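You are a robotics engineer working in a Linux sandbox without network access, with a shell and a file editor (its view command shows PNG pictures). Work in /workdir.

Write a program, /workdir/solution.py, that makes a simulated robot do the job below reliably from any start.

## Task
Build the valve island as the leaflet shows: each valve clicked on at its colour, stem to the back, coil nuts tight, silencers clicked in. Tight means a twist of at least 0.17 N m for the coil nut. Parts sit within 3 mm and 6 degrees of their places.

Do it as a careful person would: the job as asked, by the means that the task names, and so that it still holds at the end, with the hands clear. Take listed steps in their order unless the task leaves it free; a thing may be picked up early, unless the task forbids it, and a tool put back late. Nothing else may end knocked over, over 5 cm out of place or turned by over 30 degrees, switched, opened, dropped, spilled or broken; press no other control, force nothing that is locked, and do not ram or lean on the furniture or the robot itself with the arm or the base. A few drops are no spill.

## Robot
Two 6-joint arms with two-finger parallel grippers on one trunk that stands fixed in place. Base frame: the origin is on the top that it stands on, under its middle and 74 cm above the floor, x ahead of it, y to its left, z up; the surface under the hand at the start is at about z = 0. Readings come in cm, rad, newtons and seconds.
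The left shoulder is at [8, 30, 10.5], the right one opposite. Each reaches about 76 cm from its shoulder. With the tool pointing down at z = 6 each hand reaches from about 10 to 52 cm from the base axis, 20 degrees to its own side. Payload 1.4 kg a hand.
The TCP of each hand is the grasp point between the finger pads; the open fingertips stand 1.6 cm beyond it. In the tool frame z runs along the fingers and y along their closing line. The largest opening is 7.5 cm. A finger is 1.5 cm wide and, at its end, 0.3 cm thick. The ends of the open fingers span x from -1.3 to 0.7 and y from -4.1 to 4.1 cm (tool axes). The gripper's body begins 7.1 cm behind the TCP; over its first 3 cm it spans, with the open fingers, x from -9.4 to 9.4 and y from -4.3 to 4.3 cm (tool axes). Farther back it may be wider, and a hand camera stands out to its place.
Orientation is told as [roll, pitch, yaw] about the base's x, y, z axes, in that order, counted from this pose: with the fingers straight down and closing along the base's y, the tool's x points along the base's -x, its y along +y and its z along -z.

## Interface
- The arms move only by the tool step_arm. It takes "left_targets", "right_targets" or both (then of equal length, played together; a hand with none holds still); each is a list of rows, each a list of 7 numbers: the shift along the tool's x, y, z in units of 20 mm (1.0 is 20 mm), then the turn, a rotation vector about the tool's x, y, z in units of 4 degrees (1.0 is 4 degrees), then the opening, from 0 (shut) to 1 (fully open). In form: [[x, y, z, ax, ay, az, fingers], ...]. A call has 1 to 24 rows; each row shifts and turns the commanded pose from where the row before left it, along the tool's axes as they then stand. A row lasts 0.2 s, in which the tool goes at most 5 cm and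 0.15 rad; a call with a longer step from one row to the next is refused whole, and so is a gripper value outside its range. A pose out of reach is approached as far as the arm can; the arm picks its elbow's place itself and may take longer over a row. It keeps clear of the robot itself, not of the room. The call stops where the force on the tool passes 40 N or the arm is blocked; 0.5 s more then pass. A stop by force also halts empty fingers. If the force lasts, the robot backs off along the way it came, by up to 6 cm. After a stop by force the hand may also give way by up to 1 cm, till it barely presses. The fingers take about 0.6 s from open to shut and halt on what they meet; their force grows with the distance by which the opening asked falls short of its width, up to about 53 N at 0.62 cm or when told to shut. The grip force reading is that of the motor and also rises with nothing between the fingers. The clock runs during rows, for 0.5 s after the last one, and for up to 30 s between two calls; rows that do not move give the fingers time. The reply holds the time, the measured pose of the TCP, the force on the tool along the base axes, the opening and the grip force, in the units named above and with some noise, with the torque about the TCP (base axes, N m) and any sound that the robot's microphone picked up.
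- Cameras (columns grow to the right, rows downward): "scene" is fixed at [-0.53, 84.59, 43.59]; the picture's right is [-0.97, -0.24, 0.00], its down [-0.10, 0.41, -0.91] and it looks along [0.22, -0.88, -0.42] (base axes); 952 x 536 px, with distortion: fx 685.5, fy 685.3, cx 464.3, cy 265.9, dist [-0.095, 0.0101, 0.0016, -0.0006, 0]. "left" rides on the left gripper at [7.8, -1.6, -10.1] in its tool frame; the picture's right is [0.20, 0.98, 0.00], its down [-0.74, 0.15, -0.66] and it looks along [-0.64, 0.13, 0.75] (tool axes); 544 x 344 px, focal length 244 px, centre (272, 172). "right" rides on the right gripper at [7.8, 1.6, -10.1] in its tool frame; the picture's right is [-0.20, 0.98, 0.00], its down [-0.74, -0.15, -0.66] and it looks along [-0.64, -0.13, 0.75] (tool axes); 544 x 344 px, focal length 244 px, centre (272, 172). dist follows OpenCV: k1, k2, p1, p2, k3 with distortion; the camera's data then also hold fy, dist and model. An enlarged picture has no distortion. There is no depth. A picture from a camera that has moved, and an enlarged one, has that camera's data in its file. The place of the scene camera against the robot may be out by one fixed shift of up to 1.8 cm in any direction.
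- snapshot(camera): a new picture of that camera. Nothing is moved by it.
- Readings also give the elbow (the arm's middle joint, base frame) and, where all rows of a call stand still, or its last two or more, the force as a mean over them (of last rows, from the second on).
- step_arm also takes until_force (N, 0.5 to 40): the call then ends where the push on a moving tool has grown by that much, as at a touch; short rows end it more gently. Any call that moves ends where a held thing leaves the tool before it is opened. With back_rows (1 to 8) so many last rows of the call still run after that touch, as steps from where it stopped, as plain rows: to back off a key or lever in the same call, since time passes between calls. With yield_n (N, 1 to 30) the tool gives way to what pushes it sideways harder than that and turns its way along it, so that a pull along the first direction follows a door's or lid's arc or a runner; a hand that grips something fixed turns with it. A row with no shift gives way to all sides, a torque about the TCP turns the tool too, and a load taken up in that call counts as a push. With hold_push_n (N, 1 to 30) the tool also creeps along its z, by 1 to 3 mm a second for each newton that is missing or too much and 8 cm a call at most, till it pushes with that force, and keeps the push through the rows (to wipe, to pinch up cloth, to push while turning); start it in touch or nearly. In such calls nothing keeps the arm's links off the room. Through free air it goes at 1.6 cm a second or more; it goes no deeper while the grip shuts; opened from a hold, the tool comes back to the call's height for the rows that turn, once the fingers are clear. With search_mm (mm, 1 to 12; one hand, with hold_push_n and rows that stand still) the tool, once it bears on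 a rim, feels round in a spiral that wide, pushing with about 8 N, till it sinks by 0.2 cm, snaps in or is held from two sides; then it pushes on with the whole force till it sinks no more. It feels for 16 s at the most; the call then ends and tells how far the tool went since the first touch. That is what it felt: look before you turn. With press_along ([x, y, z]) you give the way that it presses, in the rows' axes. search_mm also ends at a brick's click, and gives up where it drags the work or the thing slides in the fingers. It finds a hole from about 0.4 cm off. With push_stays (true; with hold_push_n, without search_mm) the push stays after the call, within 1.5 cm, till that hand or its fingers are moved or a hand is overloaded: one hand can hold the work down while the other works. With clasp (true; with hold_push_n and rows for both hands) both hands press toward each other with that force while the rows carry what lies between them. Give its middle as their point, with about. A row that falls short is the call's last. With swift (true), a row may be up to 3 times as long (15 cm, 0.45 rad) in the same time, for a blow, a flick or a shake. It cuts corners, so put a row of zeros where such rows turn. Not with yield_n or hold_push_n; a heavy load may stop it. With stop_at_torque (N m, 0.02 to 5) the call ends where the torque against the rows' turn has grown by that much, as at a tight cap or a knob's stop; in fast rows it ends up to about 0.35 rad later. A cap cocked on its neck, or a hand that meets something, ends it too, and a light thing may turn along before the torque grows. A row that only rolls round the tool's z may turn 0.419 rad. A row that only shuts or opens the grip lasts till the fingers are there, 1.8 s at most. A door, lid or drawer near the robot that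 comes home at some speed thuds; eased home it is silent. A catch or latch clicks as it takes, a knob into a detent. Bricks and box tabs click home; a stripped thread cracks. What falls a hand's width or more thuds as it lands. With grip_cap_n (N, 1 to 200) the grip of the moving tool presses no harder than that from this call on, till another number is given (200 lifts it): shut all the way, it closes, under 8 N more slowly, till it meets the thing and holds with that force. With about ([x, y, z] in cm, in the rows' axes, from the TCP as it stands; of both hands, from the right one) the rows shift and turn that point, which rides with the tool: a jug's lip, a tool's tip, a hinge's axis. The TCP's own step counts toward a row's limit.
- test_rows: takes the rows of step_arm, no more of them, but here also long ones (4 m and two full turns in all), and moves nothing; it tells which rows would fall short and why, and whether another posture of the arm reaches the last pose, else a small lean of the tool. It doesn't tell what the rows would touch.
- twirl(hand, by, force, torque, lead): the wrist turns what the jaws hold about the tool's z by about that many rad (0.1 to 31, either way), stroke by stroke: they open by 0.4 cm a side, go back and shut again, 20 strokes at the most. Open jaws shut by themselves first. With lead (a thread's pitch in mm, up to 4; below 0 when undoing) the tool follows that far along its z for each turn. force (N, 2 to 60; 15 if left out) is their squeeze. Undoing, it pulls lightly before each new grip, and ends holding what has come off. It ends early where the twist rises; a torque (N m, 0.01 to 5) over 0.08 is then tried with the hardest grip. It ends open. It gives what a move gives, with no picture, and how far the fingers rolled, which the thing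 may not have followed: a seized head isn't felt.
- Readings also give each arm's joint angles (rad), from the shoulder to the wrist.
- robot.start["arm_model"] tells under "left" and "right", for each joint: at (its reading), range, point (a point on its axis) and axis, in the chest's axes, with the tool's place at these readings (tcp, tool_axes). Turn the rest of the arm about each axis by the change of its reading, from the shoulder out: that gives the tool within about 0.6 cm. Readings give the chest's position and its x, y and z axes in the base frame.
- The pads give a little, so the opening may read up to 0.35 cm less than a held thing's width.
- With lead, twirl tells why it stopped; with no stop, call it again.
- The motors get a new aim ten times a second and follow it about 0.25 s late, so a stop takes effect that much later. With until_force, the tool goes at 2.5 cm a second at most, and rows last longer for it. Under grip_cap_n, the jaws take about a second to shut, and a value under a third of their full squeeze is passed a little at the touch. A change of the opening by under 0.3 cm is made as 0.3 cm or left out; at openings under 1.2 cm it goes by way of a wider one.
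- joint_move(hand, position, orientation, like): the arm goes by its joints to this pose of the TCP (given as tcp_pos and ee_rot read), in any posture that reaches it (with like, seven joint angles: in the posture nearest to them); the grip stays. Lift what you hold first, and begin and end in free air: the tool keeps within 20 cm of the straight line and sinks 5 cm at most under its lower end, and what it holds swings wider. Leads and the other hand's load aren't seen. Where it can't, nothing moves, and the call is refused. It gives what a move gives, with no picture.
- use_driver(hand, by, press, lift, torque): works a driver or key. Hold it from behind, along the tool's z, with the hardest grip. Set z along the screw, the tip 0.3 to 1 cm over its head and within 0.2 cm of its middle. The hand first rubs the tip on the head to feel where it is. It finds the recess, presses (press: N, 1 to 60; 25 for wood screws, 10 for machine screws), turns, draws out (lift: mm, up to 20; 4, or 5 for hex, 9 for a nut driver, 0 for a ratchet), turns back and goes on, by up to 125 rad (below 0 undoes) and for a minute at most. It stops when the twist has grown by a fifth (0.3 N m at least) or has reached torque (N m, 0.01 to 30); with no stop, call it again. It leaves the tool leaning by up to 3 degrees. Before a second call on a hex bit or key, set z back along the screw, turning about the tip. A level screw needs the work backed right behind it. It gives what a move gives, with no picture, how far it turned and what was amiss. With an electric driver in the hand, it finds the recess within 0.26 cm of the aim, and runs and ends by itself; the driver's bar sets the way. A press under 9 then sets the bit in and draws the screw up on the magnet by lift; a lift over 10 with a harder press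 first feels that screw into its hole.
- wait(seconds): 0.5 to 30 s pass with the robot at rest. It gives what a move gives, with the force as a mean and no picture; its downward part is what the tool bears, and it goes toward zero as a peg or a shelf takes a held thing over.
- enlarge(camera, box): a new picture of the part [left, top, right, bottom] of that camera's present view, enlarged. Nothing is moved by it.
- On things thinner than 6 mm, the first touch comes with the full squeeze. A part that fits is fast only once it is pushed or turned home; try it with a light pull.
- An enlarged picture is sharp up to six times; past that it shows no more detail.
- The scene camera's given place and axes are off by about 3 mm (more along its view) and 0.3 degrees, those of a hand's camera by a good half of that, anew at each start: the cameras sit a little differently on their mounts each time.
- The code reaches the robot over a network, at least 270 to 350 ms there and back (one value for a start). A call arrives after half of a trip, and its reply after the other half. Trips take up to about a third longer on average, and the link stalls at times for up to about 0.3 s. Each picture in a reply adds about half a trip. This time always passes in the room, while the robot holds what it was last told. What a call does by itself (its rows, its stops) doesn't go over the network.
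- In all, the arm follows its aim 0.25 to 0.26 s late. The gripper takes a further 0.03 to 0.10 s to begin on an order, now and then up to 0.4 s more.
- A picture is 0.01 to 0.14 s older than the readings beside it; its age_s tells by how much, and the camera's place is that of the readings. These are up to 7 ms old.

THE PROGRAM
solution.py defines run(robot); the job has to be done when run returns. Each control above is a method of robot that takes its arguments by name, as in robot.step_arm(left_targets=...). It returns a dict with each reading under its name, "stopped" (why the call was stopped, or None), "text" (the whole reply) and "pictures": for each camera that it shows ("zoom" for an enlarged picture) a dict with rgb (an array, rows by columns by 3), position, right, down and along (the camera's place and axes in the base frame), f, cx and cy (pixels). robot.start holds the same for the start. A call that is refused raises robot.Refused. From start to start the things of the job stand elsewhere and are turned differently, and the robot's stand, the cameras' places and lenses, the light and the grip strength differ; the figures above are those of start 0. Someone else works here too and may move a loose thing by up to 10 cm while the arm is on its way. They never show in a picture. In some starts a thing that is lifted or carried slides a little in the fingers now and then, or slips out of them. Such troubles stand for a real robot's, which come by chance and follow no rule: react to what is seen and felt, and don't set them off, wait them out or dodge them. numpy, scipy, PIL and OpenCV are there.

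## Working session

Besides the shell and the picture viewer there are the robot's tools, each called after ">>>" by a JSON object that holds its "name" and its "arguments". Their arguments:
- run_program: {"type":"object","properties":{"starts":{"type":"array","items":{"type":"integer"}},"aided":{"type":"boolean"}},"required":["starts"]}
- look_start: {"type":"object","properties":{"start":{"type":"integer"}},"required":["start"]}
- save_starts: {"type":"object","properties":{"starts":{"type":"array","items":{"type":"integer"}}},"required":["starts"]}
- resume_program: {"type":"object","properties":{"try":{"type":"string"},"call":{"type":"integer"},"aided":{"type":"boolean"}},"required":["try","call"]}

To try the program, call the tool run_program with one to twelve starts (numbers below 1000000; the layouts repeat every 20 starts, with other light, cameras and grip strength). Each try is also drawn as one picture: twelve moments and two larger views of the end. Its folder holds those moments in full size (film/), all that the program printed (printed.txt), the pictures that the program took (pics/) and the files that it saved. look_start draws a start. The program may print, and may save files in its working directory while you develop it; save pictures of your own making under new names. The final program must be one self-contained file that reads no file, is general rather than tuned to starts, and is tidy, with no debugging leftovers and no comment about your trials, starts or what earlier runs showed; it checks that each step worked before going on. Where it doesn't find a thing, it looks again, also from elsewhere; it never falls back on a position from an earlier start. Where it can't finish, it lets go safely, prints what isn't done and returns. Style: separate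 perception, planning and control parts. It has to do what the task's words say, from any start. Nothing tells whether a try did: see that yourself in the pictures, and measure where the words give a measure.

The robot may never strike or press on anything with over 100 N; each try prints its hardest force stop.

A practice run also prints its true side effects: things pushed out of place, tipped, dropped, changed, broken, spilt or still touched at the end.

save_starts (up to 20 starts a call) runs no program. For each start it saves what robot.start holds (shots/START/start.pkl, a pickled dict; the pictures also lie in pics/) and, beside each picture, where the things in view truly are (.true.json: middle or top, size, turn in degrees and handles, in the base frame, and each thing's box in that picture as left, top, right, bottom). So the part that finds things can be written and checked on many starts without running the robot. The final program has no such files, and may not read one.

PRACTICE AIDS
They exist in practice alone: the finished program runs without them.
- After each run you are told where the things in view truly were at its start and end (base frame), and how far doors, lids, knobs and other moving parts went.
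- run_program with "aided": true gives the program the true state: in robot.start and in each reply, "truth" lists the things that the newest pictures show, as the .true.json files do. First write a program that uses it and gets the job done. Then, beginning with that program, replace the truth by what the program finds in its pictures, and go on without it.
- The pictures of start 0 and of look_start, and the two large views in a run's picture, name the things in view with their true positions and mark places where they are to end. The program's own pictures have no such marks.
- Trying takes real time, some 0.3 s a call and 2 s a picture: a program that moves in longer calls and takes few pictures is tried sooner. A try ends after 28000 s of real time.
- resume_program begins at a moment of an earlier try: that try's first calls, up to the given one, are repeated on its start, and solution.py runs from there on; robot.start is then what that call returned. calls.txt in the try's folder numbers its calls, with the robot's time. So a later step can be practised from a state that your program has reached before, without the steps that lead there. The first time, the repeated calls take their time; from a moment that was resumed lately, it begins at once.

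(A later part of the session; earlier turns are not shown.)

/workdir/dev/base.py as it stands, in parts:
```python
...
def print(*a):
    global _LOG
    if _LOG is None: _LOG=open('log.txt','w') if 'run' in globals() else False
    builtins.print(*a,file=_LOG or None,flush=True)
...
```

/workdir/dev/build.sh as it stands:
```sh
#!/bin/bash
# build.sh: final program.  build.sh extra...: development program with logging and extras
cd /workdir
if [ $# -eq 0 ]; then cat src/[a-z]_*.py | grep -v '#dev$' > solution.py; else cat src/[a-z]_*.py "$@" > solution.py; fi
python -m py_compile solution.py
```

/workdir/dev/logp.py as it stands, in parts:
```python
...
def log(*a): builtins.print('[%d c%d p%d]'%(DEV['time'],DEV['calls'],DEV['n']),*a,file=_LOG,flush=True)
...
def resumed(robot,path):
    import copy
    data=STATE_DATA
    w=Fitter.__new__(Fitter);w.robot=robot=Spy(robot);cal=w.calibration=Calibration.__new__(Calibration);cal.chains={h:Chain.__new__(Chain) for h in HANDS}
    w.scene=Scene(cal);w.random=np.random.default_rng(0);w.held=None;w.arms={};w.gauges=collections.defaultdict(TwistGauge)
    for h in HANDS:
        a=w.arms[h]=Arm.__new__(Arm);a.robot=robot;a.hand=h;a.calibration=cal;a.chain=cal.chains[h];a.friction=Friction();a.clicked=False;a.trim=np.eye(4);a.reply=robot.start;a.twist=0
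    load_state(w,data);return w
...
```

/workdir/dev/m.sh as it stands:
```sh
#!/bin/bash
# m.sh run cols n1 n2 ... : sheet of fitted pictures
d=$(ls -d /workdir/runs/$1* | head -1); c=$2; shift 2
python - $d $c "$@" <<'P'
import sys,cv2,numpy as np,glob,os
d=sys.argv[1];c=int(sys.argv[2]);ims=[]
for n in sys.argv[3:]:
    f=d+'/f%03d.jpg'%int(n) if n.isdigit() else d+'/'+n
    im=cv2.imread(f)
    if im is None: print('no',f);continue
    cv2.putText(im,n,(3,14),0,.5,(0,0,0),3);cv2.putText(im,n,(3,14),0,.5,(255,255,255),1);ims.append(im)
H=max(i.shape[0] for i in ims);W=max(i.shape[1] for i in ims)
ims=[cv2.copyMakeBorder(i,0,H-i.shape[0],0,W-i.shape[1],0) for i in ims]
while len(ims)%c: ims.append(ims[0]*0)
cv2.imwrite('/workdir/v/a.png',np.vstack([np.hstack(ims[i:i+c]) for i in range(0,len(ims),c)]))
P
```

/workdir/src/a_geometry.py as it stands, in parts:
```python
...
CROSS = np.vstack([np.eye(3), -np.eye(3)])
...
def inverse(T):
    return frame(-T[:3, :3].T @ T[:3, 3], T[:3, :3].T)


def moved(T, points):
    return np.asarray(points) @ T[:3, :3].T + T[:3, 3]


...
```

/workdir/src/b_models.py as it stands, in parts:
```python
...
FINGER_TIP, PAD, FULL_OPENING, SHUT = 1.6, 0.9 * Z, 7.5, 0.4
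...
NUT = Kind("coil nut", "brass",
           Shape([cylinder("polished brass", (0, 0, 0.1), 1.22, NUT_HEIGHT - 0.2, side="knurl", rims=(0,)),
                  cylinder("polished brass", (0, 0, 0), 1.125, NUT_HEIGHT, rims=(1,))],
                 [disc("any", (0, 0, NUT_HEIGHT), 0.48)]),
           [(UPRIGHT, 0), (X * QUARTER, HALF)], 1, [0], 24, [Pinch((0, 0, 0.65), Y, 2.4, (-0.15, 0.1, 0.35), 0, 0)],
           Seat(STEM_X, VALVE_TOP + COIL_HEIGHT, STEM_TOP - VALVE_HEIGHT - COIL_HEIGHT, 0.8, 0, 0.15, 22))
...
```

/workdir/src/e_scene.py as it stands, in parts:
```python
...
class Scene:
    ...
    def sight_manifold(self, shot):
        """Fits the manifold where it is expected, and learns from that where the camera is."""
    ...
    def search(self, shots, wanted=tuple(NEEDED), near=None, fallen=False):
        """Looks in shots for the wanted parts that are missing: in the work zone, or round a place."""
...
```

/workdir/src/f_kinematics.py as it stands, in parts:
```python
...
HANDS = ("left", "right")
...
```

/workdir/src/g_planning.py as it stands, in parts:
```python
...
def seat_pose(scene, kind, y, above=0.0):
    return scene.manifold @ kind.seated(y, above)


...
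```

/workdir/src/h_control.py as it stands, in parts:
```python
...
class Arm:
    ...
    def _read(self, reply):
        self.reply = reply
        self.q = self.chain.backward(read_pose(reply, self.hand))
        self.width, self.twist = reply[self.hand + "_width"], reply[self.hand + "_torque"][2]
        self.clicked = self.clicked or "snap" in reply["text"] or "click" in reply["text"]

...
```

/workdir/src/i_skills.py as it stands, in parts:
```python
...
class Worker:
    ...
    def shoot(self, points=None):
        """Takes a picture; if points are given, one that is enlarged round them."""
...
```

View /workdir/v/a.png

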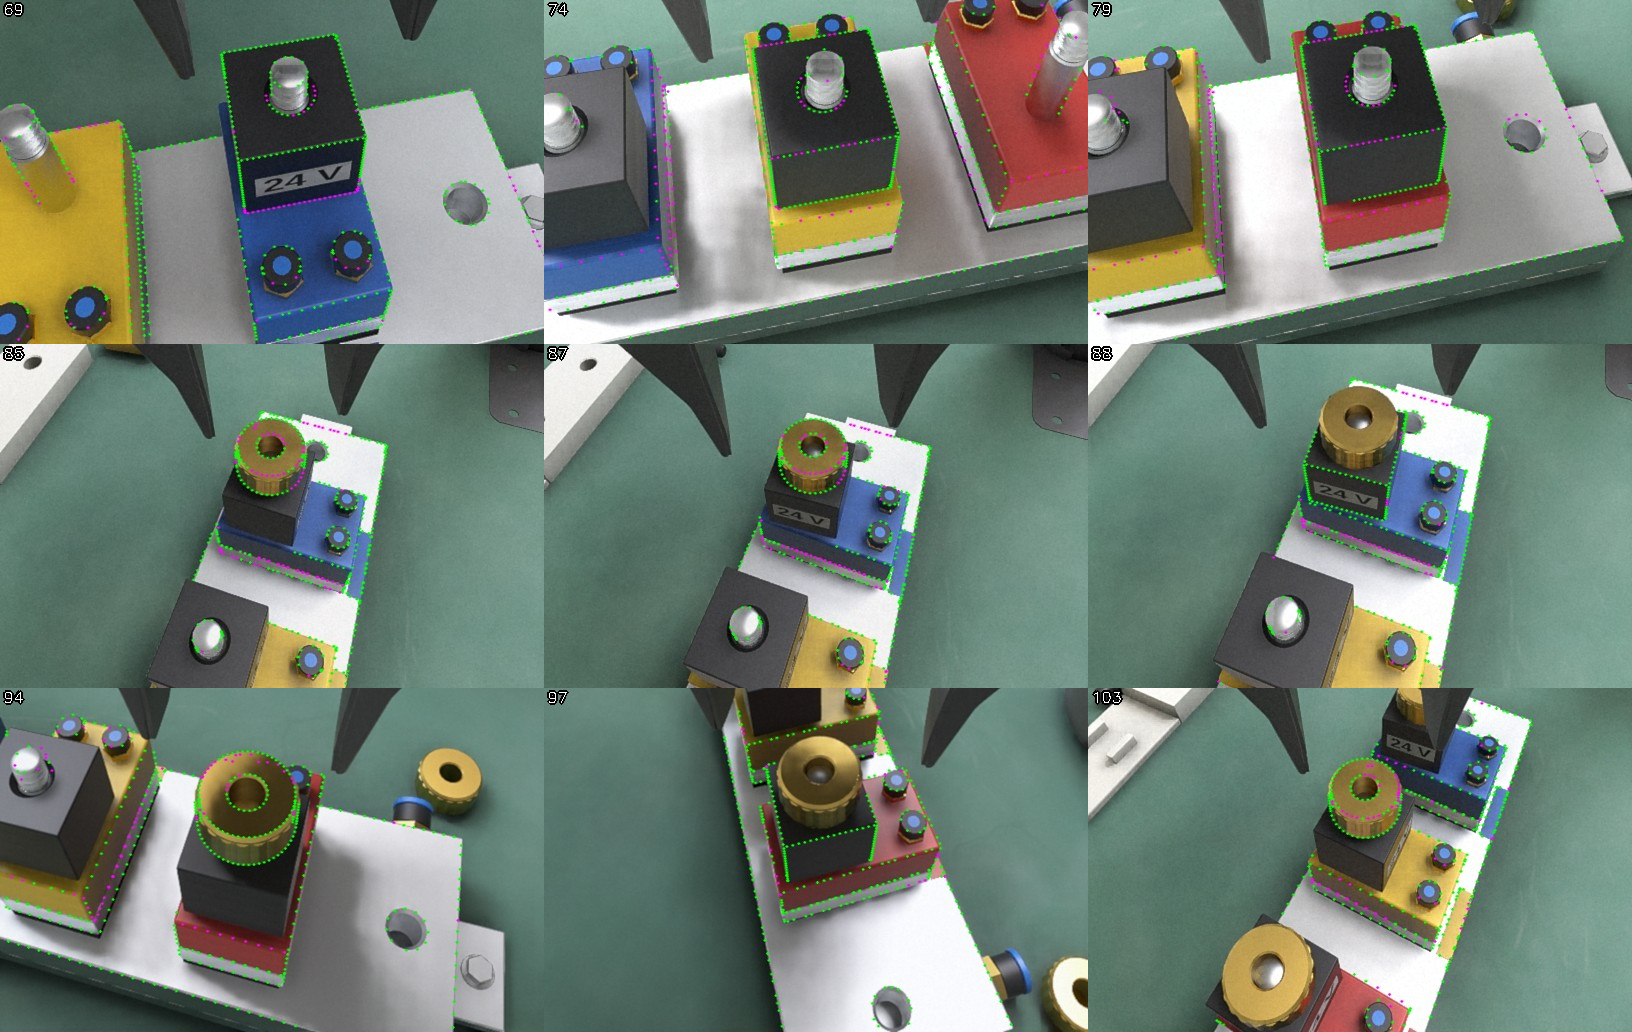

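```bash
cd /workdir; awk '/ p86\]/' runs/055_start151/log.txt | cut -c1-150; echo; awk '/ p104\]/' runs/055_start151/log.txt | cut -c1-150 | tail -32;  awk '/ p10[7-9]\]| p11[0-5]\]/' runs/055_start151/log.txt | cut -c1-150 | awk '!/slack/ || NR%4==0'
```

```text
[992 c479 p86]    twist 0.08 False 0.63 lead 0.022 2.25 [ 0.13 -0.09  0.69]
[996 c480 p86]    twist 0.06 False 0.92 lead 0.016 2.24 [-0.1  -0.27  0.6 ]
[1023 c488 p86]    twist 0.06 False 1.29 lead 0.023 2.16 [ 0.12 -0.06  0.73]
[1027 c489 p86]    twist 0.05 False 1.58 lead 0.028 2.16 [-0.04 -0.14  0.66]
[1053 c497 p86]    twist 0.07 False 1.95 lead 0.023 2.26 [ 0.01 -0.1   0.82]
[1058 c498 p86]    twist 0.05 False 2.24 lead 0.021 2.26 [-0.11 -0.12  0.75]
[1082 c505 p86]    twist 0.07 False 2.61 lead 0.025 2.3 [0.14 0.02 0.65]
[1086 c506 p86]    twist 0.08 False 2.90 lead 0.019 2.3 [-0.03 -0.24  0.53]
[1111 c513 p86]    twist 0.07 False 3.27 lead 0.023 2.21 [ 0.08 -0.05  0.63]
[1116 c514 p86]    twist 0.01 False 3.57 lead 0.015 2.16 [-0.05 -0.18  0.52]
[1140 c521 p86]    twist 0.07 False 3.93 lead 0.021 2.17 [ 0.15 -0.01  0.59]
[1145 c522 p86]    twist 0.06 False 4.23 lead 0.022 2.17 [-0.04 -0.18  0.48]
[1173 c531 p86]    twist 0.07 False 4.59 lead 0.025 2.27 [ 0.05 -0.17  0.46]
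[1178 c532 p86]    twist 0.04 False 4.89 lead 0.009 2.15 [-0.01 -0.2   0.44]
[1206 c541 p86]    twist 0.01 False 5.25 lead 0.021 2.27 [ 0.04 -0.2   0.48]
[1211 c542 p86]    twist 0.13 False 5.55 lead 0.024 2.27 [-0.14 -0.07  0.42]
[1232 c549 p86]    twist 0.04 False 5.64 lead 0.019 2.3 [ 0.11 -0.01  0.58]
[1235 c550 p86]    twist 0.05 False 5.74 lead 0.024 2.3 [ 0.09 -0.08  0.52]
[1237 c551 p86]    twist 0.10 False 5.83 lead 0.021 2.3 [ 0.05 -0.08  0.47]
[1240 c552 p86]    twist 0.12 False 5.93 lead 0.024 2.3 [ 0.07 -0.07  0.46]
[1243 c553 p86]    twist 0.12 False 6.02 lead 0.024 2.3 [ 0.03 -0.12  0.41]
[1245 c554 p86]    twist 0.25 True 6.12 lead 0.044 2.3 [ 0.03 -0.15  0.4 ]
[1248 c556 p86]    twist 0.25 True 6.13 lead 0.040 2.27 [ 0.03 -0.13  0.4 ]
[1249 c557 p86]    twist 0.29 True 6.14 lead 0.039 2.27 [ 0.02 -0.13  0.4 ]
[1250 c558 p86]    twist 0.26 True 6.14 lead 0.041 2.27 [ 0.02 -0.14  0.4 ]
[1252 c559 p86]    twist 0.32 True 6.15 lead 0.047 2.27 [-0.   -0.12  0.4 ]
[1253 c560 p86]    twist 0.33 True 6.16 lead 0.046 2.27 [ 0.02 -0.14  0.4 ]
[1254 c561 p86]    twist 0.32 True 6.17 lead 0.049 2.27 [ 0.02 -0.14  0.4 ]
[1256 c562 p86]    twist 0.34 True 6.18 lead 0.051 2.27 [-0.1  -0.07  0.42]
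[1257 c563 p86]    twist 0.32 True 6.18 lead 0.051 2.27 [ 0.01 -0.19  0.42]
[1258 c564 p86]    twist 0.38 True 6.19 lead 0.054 2.27 [-0.1  -0.13  0.41]
[1260 c565 p86]    twist 0.35 True 6.20 lead 0.057 2.27 [-0.09 -0.16  0.39]
[1261 c566 p86]    twist 0.41 True 6.21 lead 0.052 2.27 [-0.09 -0.13  0.4 ]
[1267 c569 p86] tighten right 84 True [0.   0.   0.18 0.22 0.19 0.25 0.26 0.25 0.27 0.25 0.31 0.28 0.34] 6.207042780583916

[1729 c736 p104]    twist 0.04 False 0.60 lead 0.025 2.3 [-0.04 -0.18  0.85]
[1734 c737 p104]    twist 0.03 False 0.89 lead 0.027 2.29 [-0.16 -0.05  0.75]
[1755 c742 p104]    twist 0.07 False 1.26 lead 0.022 2.29 [ 0.03 -0.09  1.  ]
[1759 c743 p104]    twist 0.08 False 1.54 lead 0.023 2.29 [-0.12 -0.12  0.9 ]
[1780 c748 p104]    twist 0.05 False 1.91 lead 0.028 2.16 [ 0.08 -0.08  0.88]
[1785 c749 p104]    twist 0.06 False 2.20 lead 0.027 2.16 [-0.06 -0.22  0.78]
[1806 c754 p104]    twist 0.04 False 2.56 lead 0.026 2.16 [ 0.04 -0.12  0.82]
[1811 c755 p104]    twist -0.01 False 2.85 lead 0.022 2.16 [-0.07 -0.16  0.73]
[1834 c761 p104]    twist 0.05 False 3.21 lead 0.023 2.24 [ 0.03 -0.02  0.72]
[1838 c762 p104]    twist 0.06 False 3.50 lead 0.023 2.16 [-0.06 -0.11  0.6 ]
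[1861 c768 p104]    twist 0.04 False 3.87 lead 0.019 2.25 [ 0.01 -0.1   0.75]
[1866 c769 p104]    twist 0.03 False 4.15 lead 0.015 2.24 [-0.15 -0.1   0.68]
[1887 c774 p104]    twist 0.07 False 4.52 lead 0.026 2.29 [ 0.01 -0.09  0.64]
[1892 c775 p104]    twist 0.07 False 4.81 lead 0.027 2.29 [-0.12 -0.14  0.54]
[1914 c781 p104]    twist 0.06 False 5.17 lead 0.028 2.29 [ 0.03 -0.07  0.53]
[1919 c782 p104]    twist 0.04 False 5.46 lead 0.025 2.29 [-0.1  -0.17  0.41]
[1938 c788 p104]    twist 0.10 False 5.55 lead 0.027 2.21 [-0.03 -0.05  0.5 ]
[1941 c789 p104]    twist 0.13 False 5.65 lead 0.022 2.2 [ 0.03 -0.06  0.47]
[1944 c790 p104]    twist 0.10 False 5.75 lead 0.030 2.2 [ 0.06 -0.1   0.48]
[1946 c791 p104]    twist 0.18 False 5.84 lead 0.032 2.18 [ 0.09 -0.07  0.45]
[1949 c792 p104]    twist 0.11 False 5.94 lead 0.029 2.18 [ 0.02 -0.1   0.41]
[1951 c793 p104]    twist 0.16 False 6.03 lead 0.039 2.18 [ 0.06 -0.15  0.38]
[1954 c794 p104]    twist 0.27 True 6.11 lead 0.038 2.18 [-0.14 -0.11  0.41]
[1972 c801 p104]    twist 0.04 True 6.12 lead 0.016 2.15 [-0.17  0.06  0.58]
[1973 c802 p104]    twist 0.27 True 6.13 lead 0.032 2.13 [-0.15  0.08  0.58]
[1975 c803 p104]    twist 0.34 True 6.14 lead 0.038 2.11 [-0.13  0.1   0.57]
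[1976 c804 p104]    twist 0.59 True 6.14 lead 0.063 2.12 [-0.15  0.09  0.57]
[1982 c807 p104] tighten right 83 True [ 0.    0.   -0.02  0.21  0.28  0.53] 6.143380803347161
[2009 c820 p107]    slack -0.44 lead -0.053 2.13 [-0.12  0.03  0.54]
[2014 c824 p107]    slack -0.24 lead -0.036 2.13 [-0.14  0.01  0.55]
[2019 c828 p107]    slack -0.13 lead -0.025 2.13 [-0.24  0.04  0.57]
[2024 c832 p107]    slack -0.05 lead -0.021 2.13 [-0.24  0.05  0.58]
[2028 c836 p107]    slack -0.11 lead -0.022 2.13 [-0.27 -0.    0.59]
[2033 c840 p107]    slack -0.03 lead -0.021 2.13 [-0.23  0.04  0.6 ]
[2037 c844 p107]    slack -0.04 lead -0.020 2.13 [-0.23  0.04  0.61]
[2041 c848 p107]    slack -0.02 lead -0.019 2.13 [-0.22  0.06  0.63]
[2046 c852 p107]    slack -0.02 lead -0.021 2.13 [-0.24  0.05  0.64]
[2080 c868 p108] TROUBLE a coil has turned on its stem
[2080 c868 p108] STATE t868
[2080 c869 p109]   off seat coil nut q 0.86 0.85 share 1.00 [-0.    0.04  0.07  0.21 -0.39  0.  ] 
[2101 c877 p110] TROUBLE the nut was not gripped well
[2101 c877 p110] STATE t877
[2106 c881 p111]   off seat coil nut q 0.86 0.86 share 1.00 [ 0.02  0.02 -0.03  0.16  0.45  0.  ] 
[2118 c888 p112]    twist 0.08 False 5.93 lead 0.023 2.25 [0.01 0.   0.5 ]
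[2120 c889 p112]    twist 0.10 False 6.02 lead 0.031 2.25 [ 0.02 -0.09  0.49]
[2123 c890 p112]    twist 0.26 True 6.12 lead 0.043 2.26 [-0.   -0.16  0.48]
[2125 c892 p112]    twist 0.25 True 6.13 lead 0.041 2.24 [ 0.01 -0.11  0.48]
[2127 c893 p112]    twist 0.24 True 6.14 lead 0.042 2.24 [ 0.04 -0.11  0.44]
[2128 c894 p112]    twist 0.32 True 6.14 lead 0.040 2.24 [ 0.03 -0.12  0.43]
[2129 c895 p112]    twist 0.32 True 6.15 lead 0.043 2.24 [ 0.02 -0.13  0.43]
[2131 c896 p112]    twist 0.32 True 6.16 lead 0.043 2.24 [ 0.01 -0.13  0.42]
[2132 c897 p112]    twist 0.34 True 6.17 lead 0.047 2.24 [ 0.01 -0.13  0.43]
[2133 c898 p112]    twist 0.32 True 6.18 lead 0.045 2.24 [ 0.   -0.13  0.43]
[2135 c899 p112]    twist 0.36 True 6.18 lead 0.046 2.24 [-0.   -0.1   0.42]
[2136 c900 p112]    twist 0.41 True 6.19 lead 0.048 2.24 [-0.04 -0.09  0.46]
[2137 c901 p112]    twist 0.42 True 6.20 lead 0.047 2.24 [ 0.   -0.11  0.44]
[2138 c902 p112]    twist 0.41 True 6.21 lead 0.052 2.24 [-0.04 -0.12  0.45]
[2140 c903 p112]    twist 0.38 True 6.22 lead 0.055 2.24 [-0.03 -0.13  0.44]
[2141 c904 p112]    twist 0.44 True 6.22 lead 0.058 2.24 [-0.   -0.18  0.43]
[2147 c907 p112] tighten right 83 True [0.   0.   0.15 0.14 0.22 0.22 0.22 0.24 0.22 0.26 0.31 0.32 0.31 0.28 0.34] 6.222958274893118
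[2147 c908 p113]   off seat coil nut q 0.87 0.88 share 1.00 [ 0.    0.05  0.07 -0.89 -0.34 -0.35] 
[2147 c909 p114]   off seat coil q 0.61 0.67 share 0.49 [  0.04   0.12  -0.14  -1.04  -0.51 -13.58] 
[2160 c915 p115] TROUBLE the nut was not gripped well
[2160 c915 p115] STATE t915
```

```bash
cd /workdir; cat > dev/tw.py <<'E'
import re,glob,sys,numpy as np
rows=[]
for d in sorted(glob.glob('/workdir/runs/05[0-9]_*')+glob.glob('/workdir/runs/04[6-9]_*')):
    try: L=open(d+'/log.txt').read().split('\n')
    except: continue
    cur=[];pend=None
    for l in L:
        m=re.search(r'twist (\S+) (\S+) (\S+) lead (\S+) (\S+) \[(.*)\]',l)
        if m: cur.append((float(m[1]),m[2]=='True',float(m[3]),float(m[4]),*map(float,m[6].split())))
        m=re.search(r'tighten (\w+) (\d+)',l)
        if m: pend=(m[1],np.array(cur));cur=[]
        m=re.search(r'off seat coil q .*?\[(.*?)\]',l)
        if m and pend:
            off=list(map(float,m[1].split()));h,c=pend;pend=None
            if len(c)==0 or c[0,2]>3: continue
            idle=np.median(c[c[:,2]<5.2,0]);late=c[(c[:,2]>5.5)&(c[:,1]==0)]
            rows.append((d[-12:],h,off[5],idle,late[:,0].mean()-idle if len(late) else 0,late[:,6].min() if len(late) else 0,c[-1,2],int(c[:,1].sum()),c[c[:,1]==1][0,2] if c[:,1].any() else 0))
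for r in sorted(rows,key=lambda r:-abs(r[2]))[:25]: print('%s %5s turn %6.1f idle %.2f late %.2f tipz %.2f turns %.2f nfirm %d first %.2f'%r)
print(len(rows));a=np.array([r[2:] for r in rows]);print(np.percentile(a,[5,25,50,75,95],axis=0).round(2))
print()
for r in sorted(rows,key=lambda r:-r[4])[:15]: print('%s %5s turn %6.1f idle %.2f late %.2f tipz %.2f turns %.2f nfirm %d first %.2f'%r)
E
python dev/tw.py; ls runs/055_start151 runs/055_start151/film
```

```text
055_start151 right turn  -21.6 idle 0.05 late 0.08 tipz 0.38 turns 6.14 nfirm 5 first 6.11
055_start151 right turn    3.7 idle 0.07 late 0.03 tipz 0.41 turns 6.21 nfirm 12 first 6.12
054_start125 right turn   -3.0 idle 0.08 late 0.02 tipz 0.51 turns 6.29 nfirm 3 first 6.28
053_start120  left turn   -2.5 idle 0.06 late 0.01 tipz 0.60 turns 6.37 nfirm 3 first 6.35
052_start100  left turn   -2.5 idle 0.07 late 0.01 tipz 0.55 turns 6.22 nfirm 3 first 6.20
054_start127  left turn   -2.5 idle 0.08 late -0.01 tipz 0.50 turns 6.30 nfirm 4 first 6.28
054_start125 right turn   -2.4 idle 0.08 late 0.03 tipz 0.36 turns 6.31 nfirm 13 first 6.22
054_start122  left turn   -2.4 idle 0.08 late 0.02 tipz 0.49 turns 6.26 nfirm 3 first 6.25
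053_start114  left turn   -2.3 idle 0.07 late 0.00 tipz 0.51 turns 6.35 nfirm 5 first 6.32
055_start140  left turn   -2.2 idle 0.07 late 0.01 tipz 0.47 turns 6.22 nfirm 3 first 6.20
054_start126  left turn   -2.2 idle 0.04 late 0.02 tipz 0.55 turns 6.30 nfirm 6 first 6.26
/052_start25 right turn   -2.0 idle 0.07 late -0.00 tipz 0.25 turns 6.12 nfirm 3 first 6.10
055_start132 right turn    2.0 idle 0.07 late 0.01 tipz 0.30 turns 6.23 nfirm 4 first 6.21
055_start133 right turn   -2.0 idle 0.06 late -0.00 tipz 0.38 turns 6.34 nfirm 4 first 6.32
/052_start29 right turn   -1.9 idle 0.06 late 0.01 tipz 0.43 turns 6.27 nfirm 3 first 6.25
054_start127 right turn   -1.9 idle 0.06 late 0.03 tipz 0.44 turns 6.22 nfirm 3 first 6.20
055_start151  left turn   -1.8 idle 0.06 late 0.01 tipz 0.51 turns 6.22 nfirm 3 first 6.20
053_start115  left turn   -1.8 idle 0.08 late 0.01 tipz 0.60 turns 6.21 nfirm 3 first 6.19
054_start129  left turn   -1.7 idle 0.07 late 0.00 tipz 0.60 turns 6.23 nfirm 5 first 6.20
/052_start29  left turn   -1.7 idle 0.07 late 0.00 tipz 0.53 turns 6.36 nfirm 3 first 6.34
052_start108  left turn   -1.6 idle 0.05 late 0.00 tipz 0.63 turns 6.20 nfirm 3 first 6.18
055_start138  left turn   -1.6 idle 0.08 late 0.00 tipz 0.58 turns 6.29 nfirm 3 first 6.28
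055_start141  left turn   -1.6 idle 0.06 late 0.02 tipz 0.43 turns 6.44 nfirm 3 first 6.42
055_start139 right turn   -1.6 idle 0.06 late 0.02 tipz 0.46 turns 6.32 nfirm 3 first 6.30
052_start100  left turn   -1.6 idle 0.07 late -0.01 tipz 0.68 turns 6.31 nfirm 3 first 6.29
134
[[-2.32  0.05 -0.01  0.36  6.13  3.    6.1 ]
 [-1.34  0.06 -0.    0.43  6.21  3.    6.19]
 [-0.81  0.06  0.01  0.5   6.25  3.    6.23]
 [-0.24  0.07  0.01  0.56  6.31  5.    6.28]
 [ 0.58  0.08  0.03  0.61  6.37  7.    6.35]]

055_start151 right turn  -21.6 idle 0.05 late 0.08 tipz 0.38 turns 6.14 nfirm 5 first 6.11
054_start125 right turn   -0.7 idle 0.06 late 0.04 tipz 0.37 turns 6.33 nfirm 3 first 6.32
054_start122  left turn    0.1 idle 0.06 late 0.04 tipz 0.53 turns 6.19 nfirm 4 first 6.17
054_start123  left turn   -1.0 idle 0.06 late 0.03 tipz 0.48 turns 6.25 nfirm 3 first 6.23
055_start135  left turn    0.0 idle 0.07 late 0.03 tipz 0.57 turns 6.25 nfirm 3 first 6.24
055_start151 right turn    3.7 idle 0.07 late 0.03 tipz 0.41 turns 6.21 nfirm 12 first 6.12
054_start125 right turn   -2.4 idle 0.08 late 0.03 tipz 0.36 turns 6.31 nfirm 13 first 6.22
054_start127 right turn    1.5 idle 0.06 late 0.03 tipz 0.46 turns 6.24 nfirm 3 first 6.22
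054_start127 right turn   -1.9 idle 0.06 late 0.03 tipz 0.44 turns 6.22 nfirm 3 first 6.20
053_start118  left turn   -1.1 idle 0.06 late 0.03 tipz 0.58 turns 6.41 nfirm 3 first 6.40
053_start120  left turn   -1.0 idle 0.06 late 0.03 tipz 0.57 turns 6.26 nfirm 3 first 6.25
054_start126 right turn    1.4 idle 0.06 late 0.02 tipz 0.37 turns 6.25 nfirm 3 first 6.23
054_start128  left turn    0.8 idle 0.05 late 0.02 tipz 0.40 turns 6.35 nfirm 7 first 6.30
054_start130  left turn   -1.0 idle 0.06 late 0.02 tipz 0.56 turns 6.36 nfirm 3 first 6.34
054_start126  left turn   -2.2 idle 0.04 late 0.02 tipz 0.55 turns 6.30 nfirm 6 first 6.26
runs/055_start151:
calls.txt
f001.jpg
f002.jpg
f004.jpg
f005.jpg
f006.jpg
f007.jpg
f009.jpg
f010.jpg
f011.jpg
f012.jpg
f013.jpg
f014.jpg
f015.jpg
f016.jpg
f017.jpg
f018.jpg
f019.jpg
f020.jpg
f021.jpg
f022.jpg
f023.jpg
f024.jpg
f025.jpg
f026.jpg
f027.jpg
f028.jpg
f029.jpg
f030.jpg
f031.jpg
f032.jpg
f033.jpg
f034.jpg
f035.jpg
f036.jpg
f037.jpg
f038.jpg
f039.jpg
f040.jpg
f041.jpg
f042.jpg
f043.jpg
f044.jpg
f045.jpg
f046.jpg
f047.jpg
f048.jpg
f049.jpg
f050.jpg
f051.jpg
f052.jpg
f053.jpg
f054.jpg
f055.jpg
f056.jpg
f057.jpg
f058.jpg
f059.jpg
f060.jpg
f061.jpg
f062.jpg
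f063.jpg
f064.jpg
f065.jpg
f066.jpg
f067.jpg
f068.jpg
f069.jpg
f070.jpg
f071.jpg
f072.jpg
f073.jpg
f074.jpg
f075.jpg
f076.jpg
f077.jpg
f078.jpg
f079.jpg
f080.jpg
f081.jpg
f082.jpg
f083.jpg
f084.jpg
f085.jpg
f086.jpg
f087.jpg
f088.jpg
f089.jpg
f090.jpg
f091.jpg
f092.jpg
f093.jpg
f094.jpg
f095.jpg
f096.jpg
f097.jpg
f098.jpg
f099.jpg
f100.jpg
f101.jpg
f102.jpg
f103.jpg
f104.jpg
f105.jpg
f106.jpg
f107.jpg
f108.jpg
f109.jpg
f110.jpg
f111.jpg
f112.jpg
f113.jpg
f114.jpg
f115.jpg
f116.jpg
f117.jpg
f118.jpg
f119.jpg
f120.jpg
f121.jpg
f122.jpg
f123.jpg
f124.jpg
f125.jpg
f126.jpg
f127.jpg
f128.jpg
f129.jpg
f130.jpg
f131.jpg
f132.jpg
f133.jpg
f134.jpg
f135.jpg
f136.jpg
f137.jpg
f138.jpg
f139.jpg
f140.jpg
f141.jpg
f142.jpg
f143.jpg
f144.jpg
f145.jpg
f146.jpg
f147.jpg
f148.jpg
f149.jpg
f150.jpg
f151.jpg
film
film.png
fits.pkl
log.txt
pics
printed.txt
solution.py
state_p1.pkl
state_p10.pkl
state_p11.pkl
state_p12.pkl
state_p13.pkl
state_p14.pkl
state_p2.pkl
state_p3.pkl
state_p4.pkl
state_p5.pkl
state_p6.pkl
state_p7.pkl
state_p8.pkl
state_p9.pkl
state_survey.pkl
state_t1022.pkl
state_t868.pkl
state_t877.pkl
state_t915.pkl
state_t971.pkl

runs/055_start151/film:
00_0s.png
01_63s.png
02_119s.png
03_247s.png
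04_384s.png
05_593s.png
06_855s.png
07_1058s.png
08_1307s.png
09_1697s.png
10_2087s.png
11_2535s.png
```

```bash
cd /workdir; dev/m.sh 055_start151 3 86 104 106 107 108 109 114 125 129
```

```text
(no output)
```

View /workdir/v/a.png

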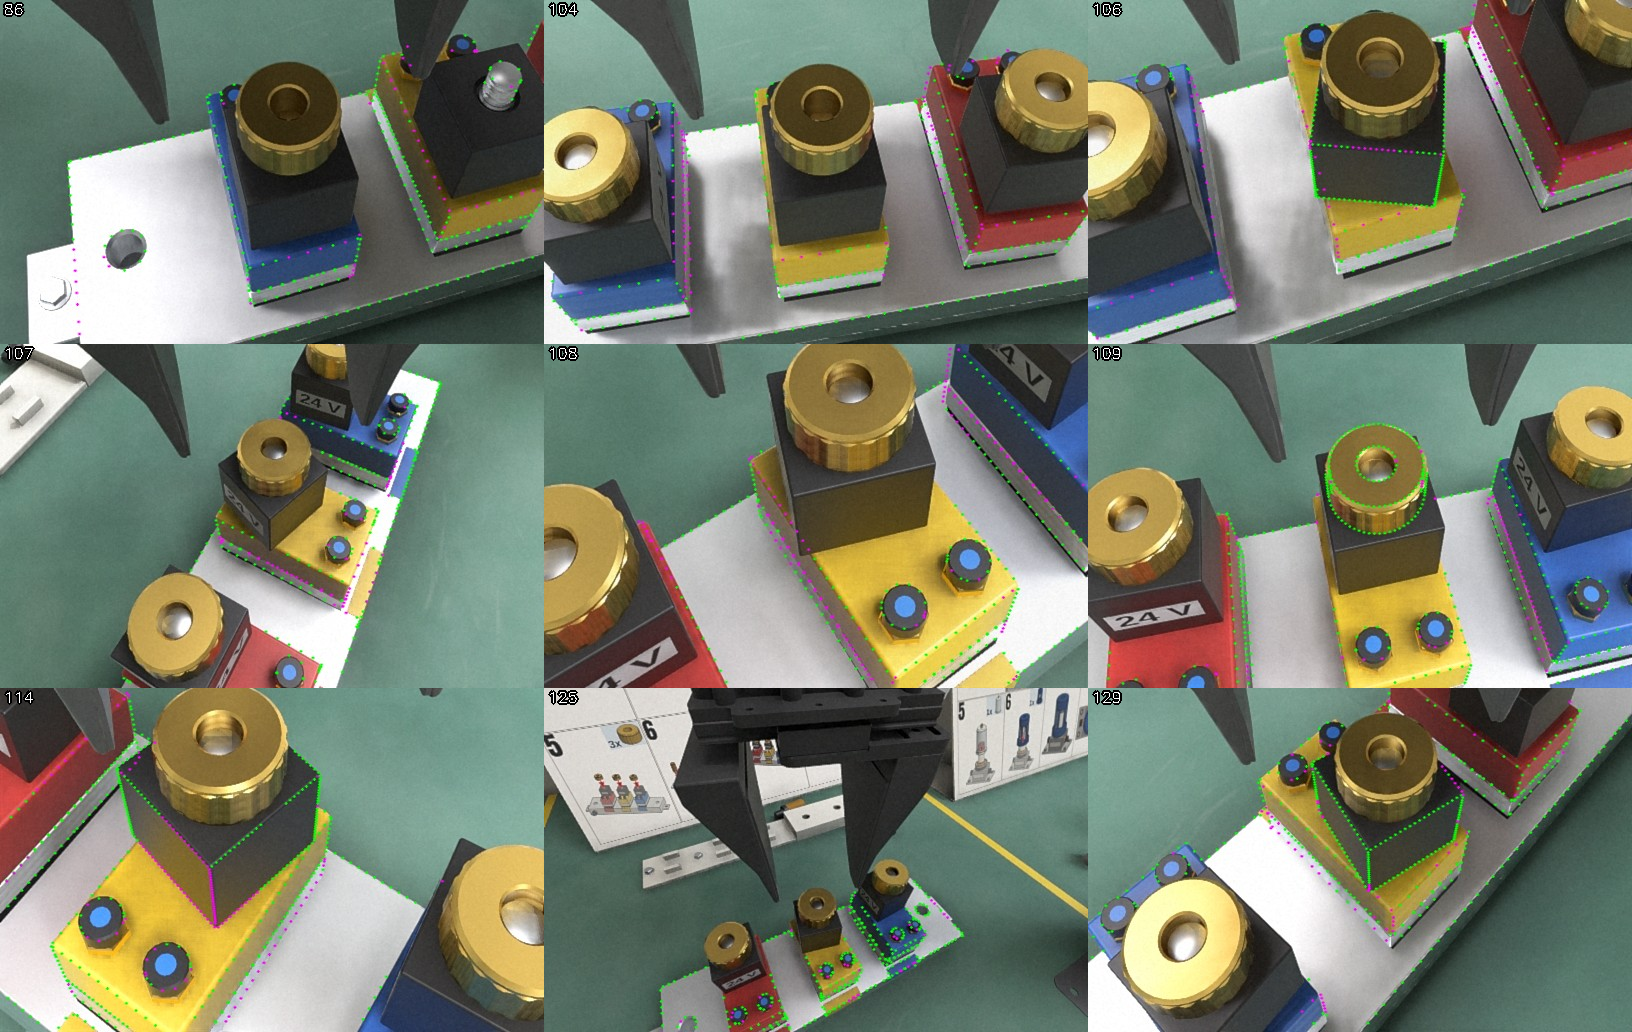

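```bash
cd /workdir; cat dev/rb.sh; ls dev/e*.py | sort -V | tail -3; sed -n 548,556p runs/055_start151/calls.txt | cut -c1-150; cat > dev/e90.py <<'E'
def run(robot):
    f=resumed(robot,'');f.arm=f.arms['right']
    for h in HANDS: f.arms[h]._read(robot.start)
    arm=f.arm;seat=seat_pose(f.scene,NUT,-5.8)
    print('model tips',moved(inverse(seat)@arm.pose,FINGER_TIP*Z),arm.q)
    for k in range(2):
        shot=f.shoot(None if k else moved(seat,CROSS*(4,7,4)))
        ok=f.scene.sight_manifold(shot);seat=seat_pose(f.scene,NUT,-5.8)
        T=inverse(seat)@shot.tool
        print(ok,'tips',[moved(T,(x,y,1.6)) for x in(.6,-.7) for y in (1.15,-1.15)],T[:3,2])
    z=robot.enlarge(camera='right',box=[212,150,348,236])
    cv2.imwrite('z.png',z['pictures']['zoom']['rgb'][::-1,::-1,::-1])
    print([o for o in z.get('truth',[]) if 'coil' in o['name']])
E
dev/rb.sh 055_start151 p9 dev/e90.py
```

```text
#!/bin/bash
# rb.sh run state extra.py : build a resuming program
cd /workdir;d=$(ls -d runs/$1*|head -1)
python - $d/state_$2.pkl <<'P' > /tmp/state.py
import sys,zlib,base64,pickle
b=open(sys.argv[1],'rb').read();print('import zlib,base64\nSTATE_DATA=zlib.decompress(base64.b64decode(%r))'%base64.b64encode(zlib.compress(b)));print(sys.argv[1],'call',pickle.loads(b)['calls'],file=sys.stderr)
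P
dev/build.sh dev/logp.py /tmp/state.py dev/$3
dev/e_settle.py
dev/e_stair.py
dev/e_survey.py
548 1230.3 s step_arm
549 1232.8 s step_arm
550 1235.3 s step_arm
551 1237.9 s step_arm
552 1240.4 s step_arm
553 1243.1 s step_arm
554 1245.6 s step_arm
555 1246.9 s step_arm
556 1248.2 s step_armruns/055_start151/state_p9.pkl call 435
cat: dev/dev/e90.py: No such file or directory
```

```bash
cd /workdir; dev/rb.sh 055_start151 p9 e90.py
```

```text
runs/055_start151/state_p9.pkl call 435
```

>>> {"name": "resume_program", "arguments": {"try": "055_start151", "call": 552, "aided": true}}

```text
start 151: the program ran to its end; ended at 1243 s after 3 calls; force stops 0; side effects: island nut0 is still touched; island coil2 is still touched; picture: runs/056_start151/film.png
truly, at the start (base frame, cm): black gasket middle [38.2, 8.8, 1.6], turned -90.0 degrees; solenoid coil middle [5.7, -14.1, 1.4], turned 161.0 degrees; black gasket middle [38.2, 2.8, 1.6], turned -90.0 degrees; solenoid coil middle [36.7, -24.1, 1.4], turned 107.0 degrees; black gasket middle [38.2, -3.2, 1.6], turned -90.0 degrees; solenoid coil middle [24.0, -21.1, 1.4], turned -95.0 degrees; red valve middle [30.3, -6.4, 1.6], turned 97.0 degrees; yellow valve middle [29.7, 10.4, 1.6], turned 100.0 degrees; coil nut middle [12.2, 9.9, 0.7], turned 90.0 degrees; blue valve middle [28.9, 1.6, 3.4], turned -73.0 degrees; silencer middle [41.8, -8.0, 0.9], turned -79.0 degrees; silencer middle [33.0, -18.7, 0.9], turned 6.0 degrees; valve ball middle [33.7, 36.0, 2.1], turned -90.0 degrees; valve ball middle [33.7, 40.4, 2.1], turned -90.0 degrees; red gasket middle [33.7, 45.4, 1.6], turned -90.0 degrees; valve island leaflet middle [54.9, -3.1, 13.3], turned -89.0 degrees
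truly, at the end (base frame, cm): black gasket middle [19.2, -2.2, 2.8], turned -90.0 degrees; solenoid coil middle [20.2, 3.6, 7.4], turned -90.0 degrees; black gasket middle [19.2, -8.0, 2.8], turned -90.0 degrees; solenoid coil middle [20.2, -2.3, 7.4], turned -90.0 degrees; black gasket middle [19.2, 3.6, 2.8], turned -90.0 degrees; solenoid coil middle [20.2, -7.9, 7.4], turned -150.0 degrees; red valve middle [19.2, 3.6, 6.4], turned -90.0 degrees; coil nut middle [20.2, -8.0, 9.5], turned 81.0 degrees; yellow valve middle [19.2, -2.2, 6.4], turned -90.0 degrees; coil nut middle [12.2, 9.9, 0.7], turned 90.0 degrees; blue valve middle [19.2, -8.0, 6.4], turned -90.0 degrees; coil nut middle [27.4, 22.1, 0.7], turned 48.0 degrees; silencer middle [41.8, -8.0, 0.9], turned -79.0 degrees; silencer middle [33.0, -18.7, 0.9], turned 6.0 degrees; red gasket middle [33.7, 45.4, 1.6], turned -90.0 degrees; red gasket middle [33.7, 51.2, 1.6], turned -90.0 degrees
model tips [-0.04 -0.04  0.44] [0.94 0.13 1.76 1.26 1.55 0.28]
True tips [array([-1.28,  0.39,  0.55]), array([ 0.19, -1.37,  0.58]), array([-0.29,  1.23,  0.55]), array([ 1.19, -0.53,  0.57])] [ 0.   -0.01 -1.  ]
True tips [array([-1.25,  0.4 ,  0.55]), array([ 0.22, -1.37,  0.57]), array([-0.26,  1.23,  0.54]), array([ 1.22, -0.54,  0.56])] [-0.   -0.01 -1.  ]
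[{'name': 'solenoid coil', 'centre': [20.2, 3.6, 7.4], 'size': [2.8, 2.8, 2.8], 'yaw': -90.0, 'tilt': 0, 'foot_top_z': [6.0, 8.8]}, {'name': 'solenoid coil', 'centre': [20.2, -2.3, 7.4], 'size': [2.8, 2.8, 2.8], 'yaw': -90.0, 'tilt': 0, 'foot_top_z': [6.0, 8.8]}, {'name': 'solenoid coil', 'centre': [20.2, -7.9, 7.4], 'size': [2.8, 2.8, 2.8], 'yaw': -150.0, 'tilt': 0, 'foot_top_z': [6.0, 8.8]}, {'name': 'coil nut', 'centre': [20.2, -8.0, 9.5], 'size': [2.4, 2.4, 1.3], 'yaw': 81.0, 'tilt': 0, 'foot_top_z': [8.8, 10.1]}, {'name': 'coil nut', 'centre': [12.2, 9.9, 0.7], 'size': [2.4, 2.4, 1.3], 'yaw': 90.0, 'tilt': 0, 'foot_top_z': [0.0, 1.3]}, {'name': 'coil nut', 'centre': [27.4, 22.1, 0.7], 'size': [2.4, 2.4, 1.3], 'yaw': 48.0, 'tilt': 0, 'foot_top_z': [0.0, 1.3]}]
```

```bash
cd /workdir; ls runs/056_start151 runs/056_start151/pics runs/056_start151/film; python -c "
import cv2,glob,numpy as np
d='runs/056_start151/'
a=[cv2.imread(d+n) for n in ('f080.jpg','f081.jpg','z.png')]
print([x.shape for x in a])
a=[cv2.resize(x,(816,516),interpolation=cv2.INTER_CUBIC) for x in a]
cv2.imwrite('v/a.png',np.vstack([np.hstack(a[:2]),np.hstack([a[2],a[2]*0])]))"
```

```text
runs/056_start151:
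calls.txt
f080.jpg
f081.jpg
film
film.png
fits.pkl
log.txt
pics
printed.txt
solution.py
z.png

runs/056_start151/film:
00_0s.png
01_46s.png
02_90s.png
03_135s.png
04_220s.png
05_309s.png
06_429s.png
07_593s.png
08_811s.png
09_951s.png
10_1116s.png
11_1243s.png

runs/056_start151/pics:
610_zoom.json
610_zoom.png
611_right.json
611_right.png
612_zoom.json
612_zoom.png
[(344, 544, 3), (344, 544, 3), (344, 544, 3)]
```

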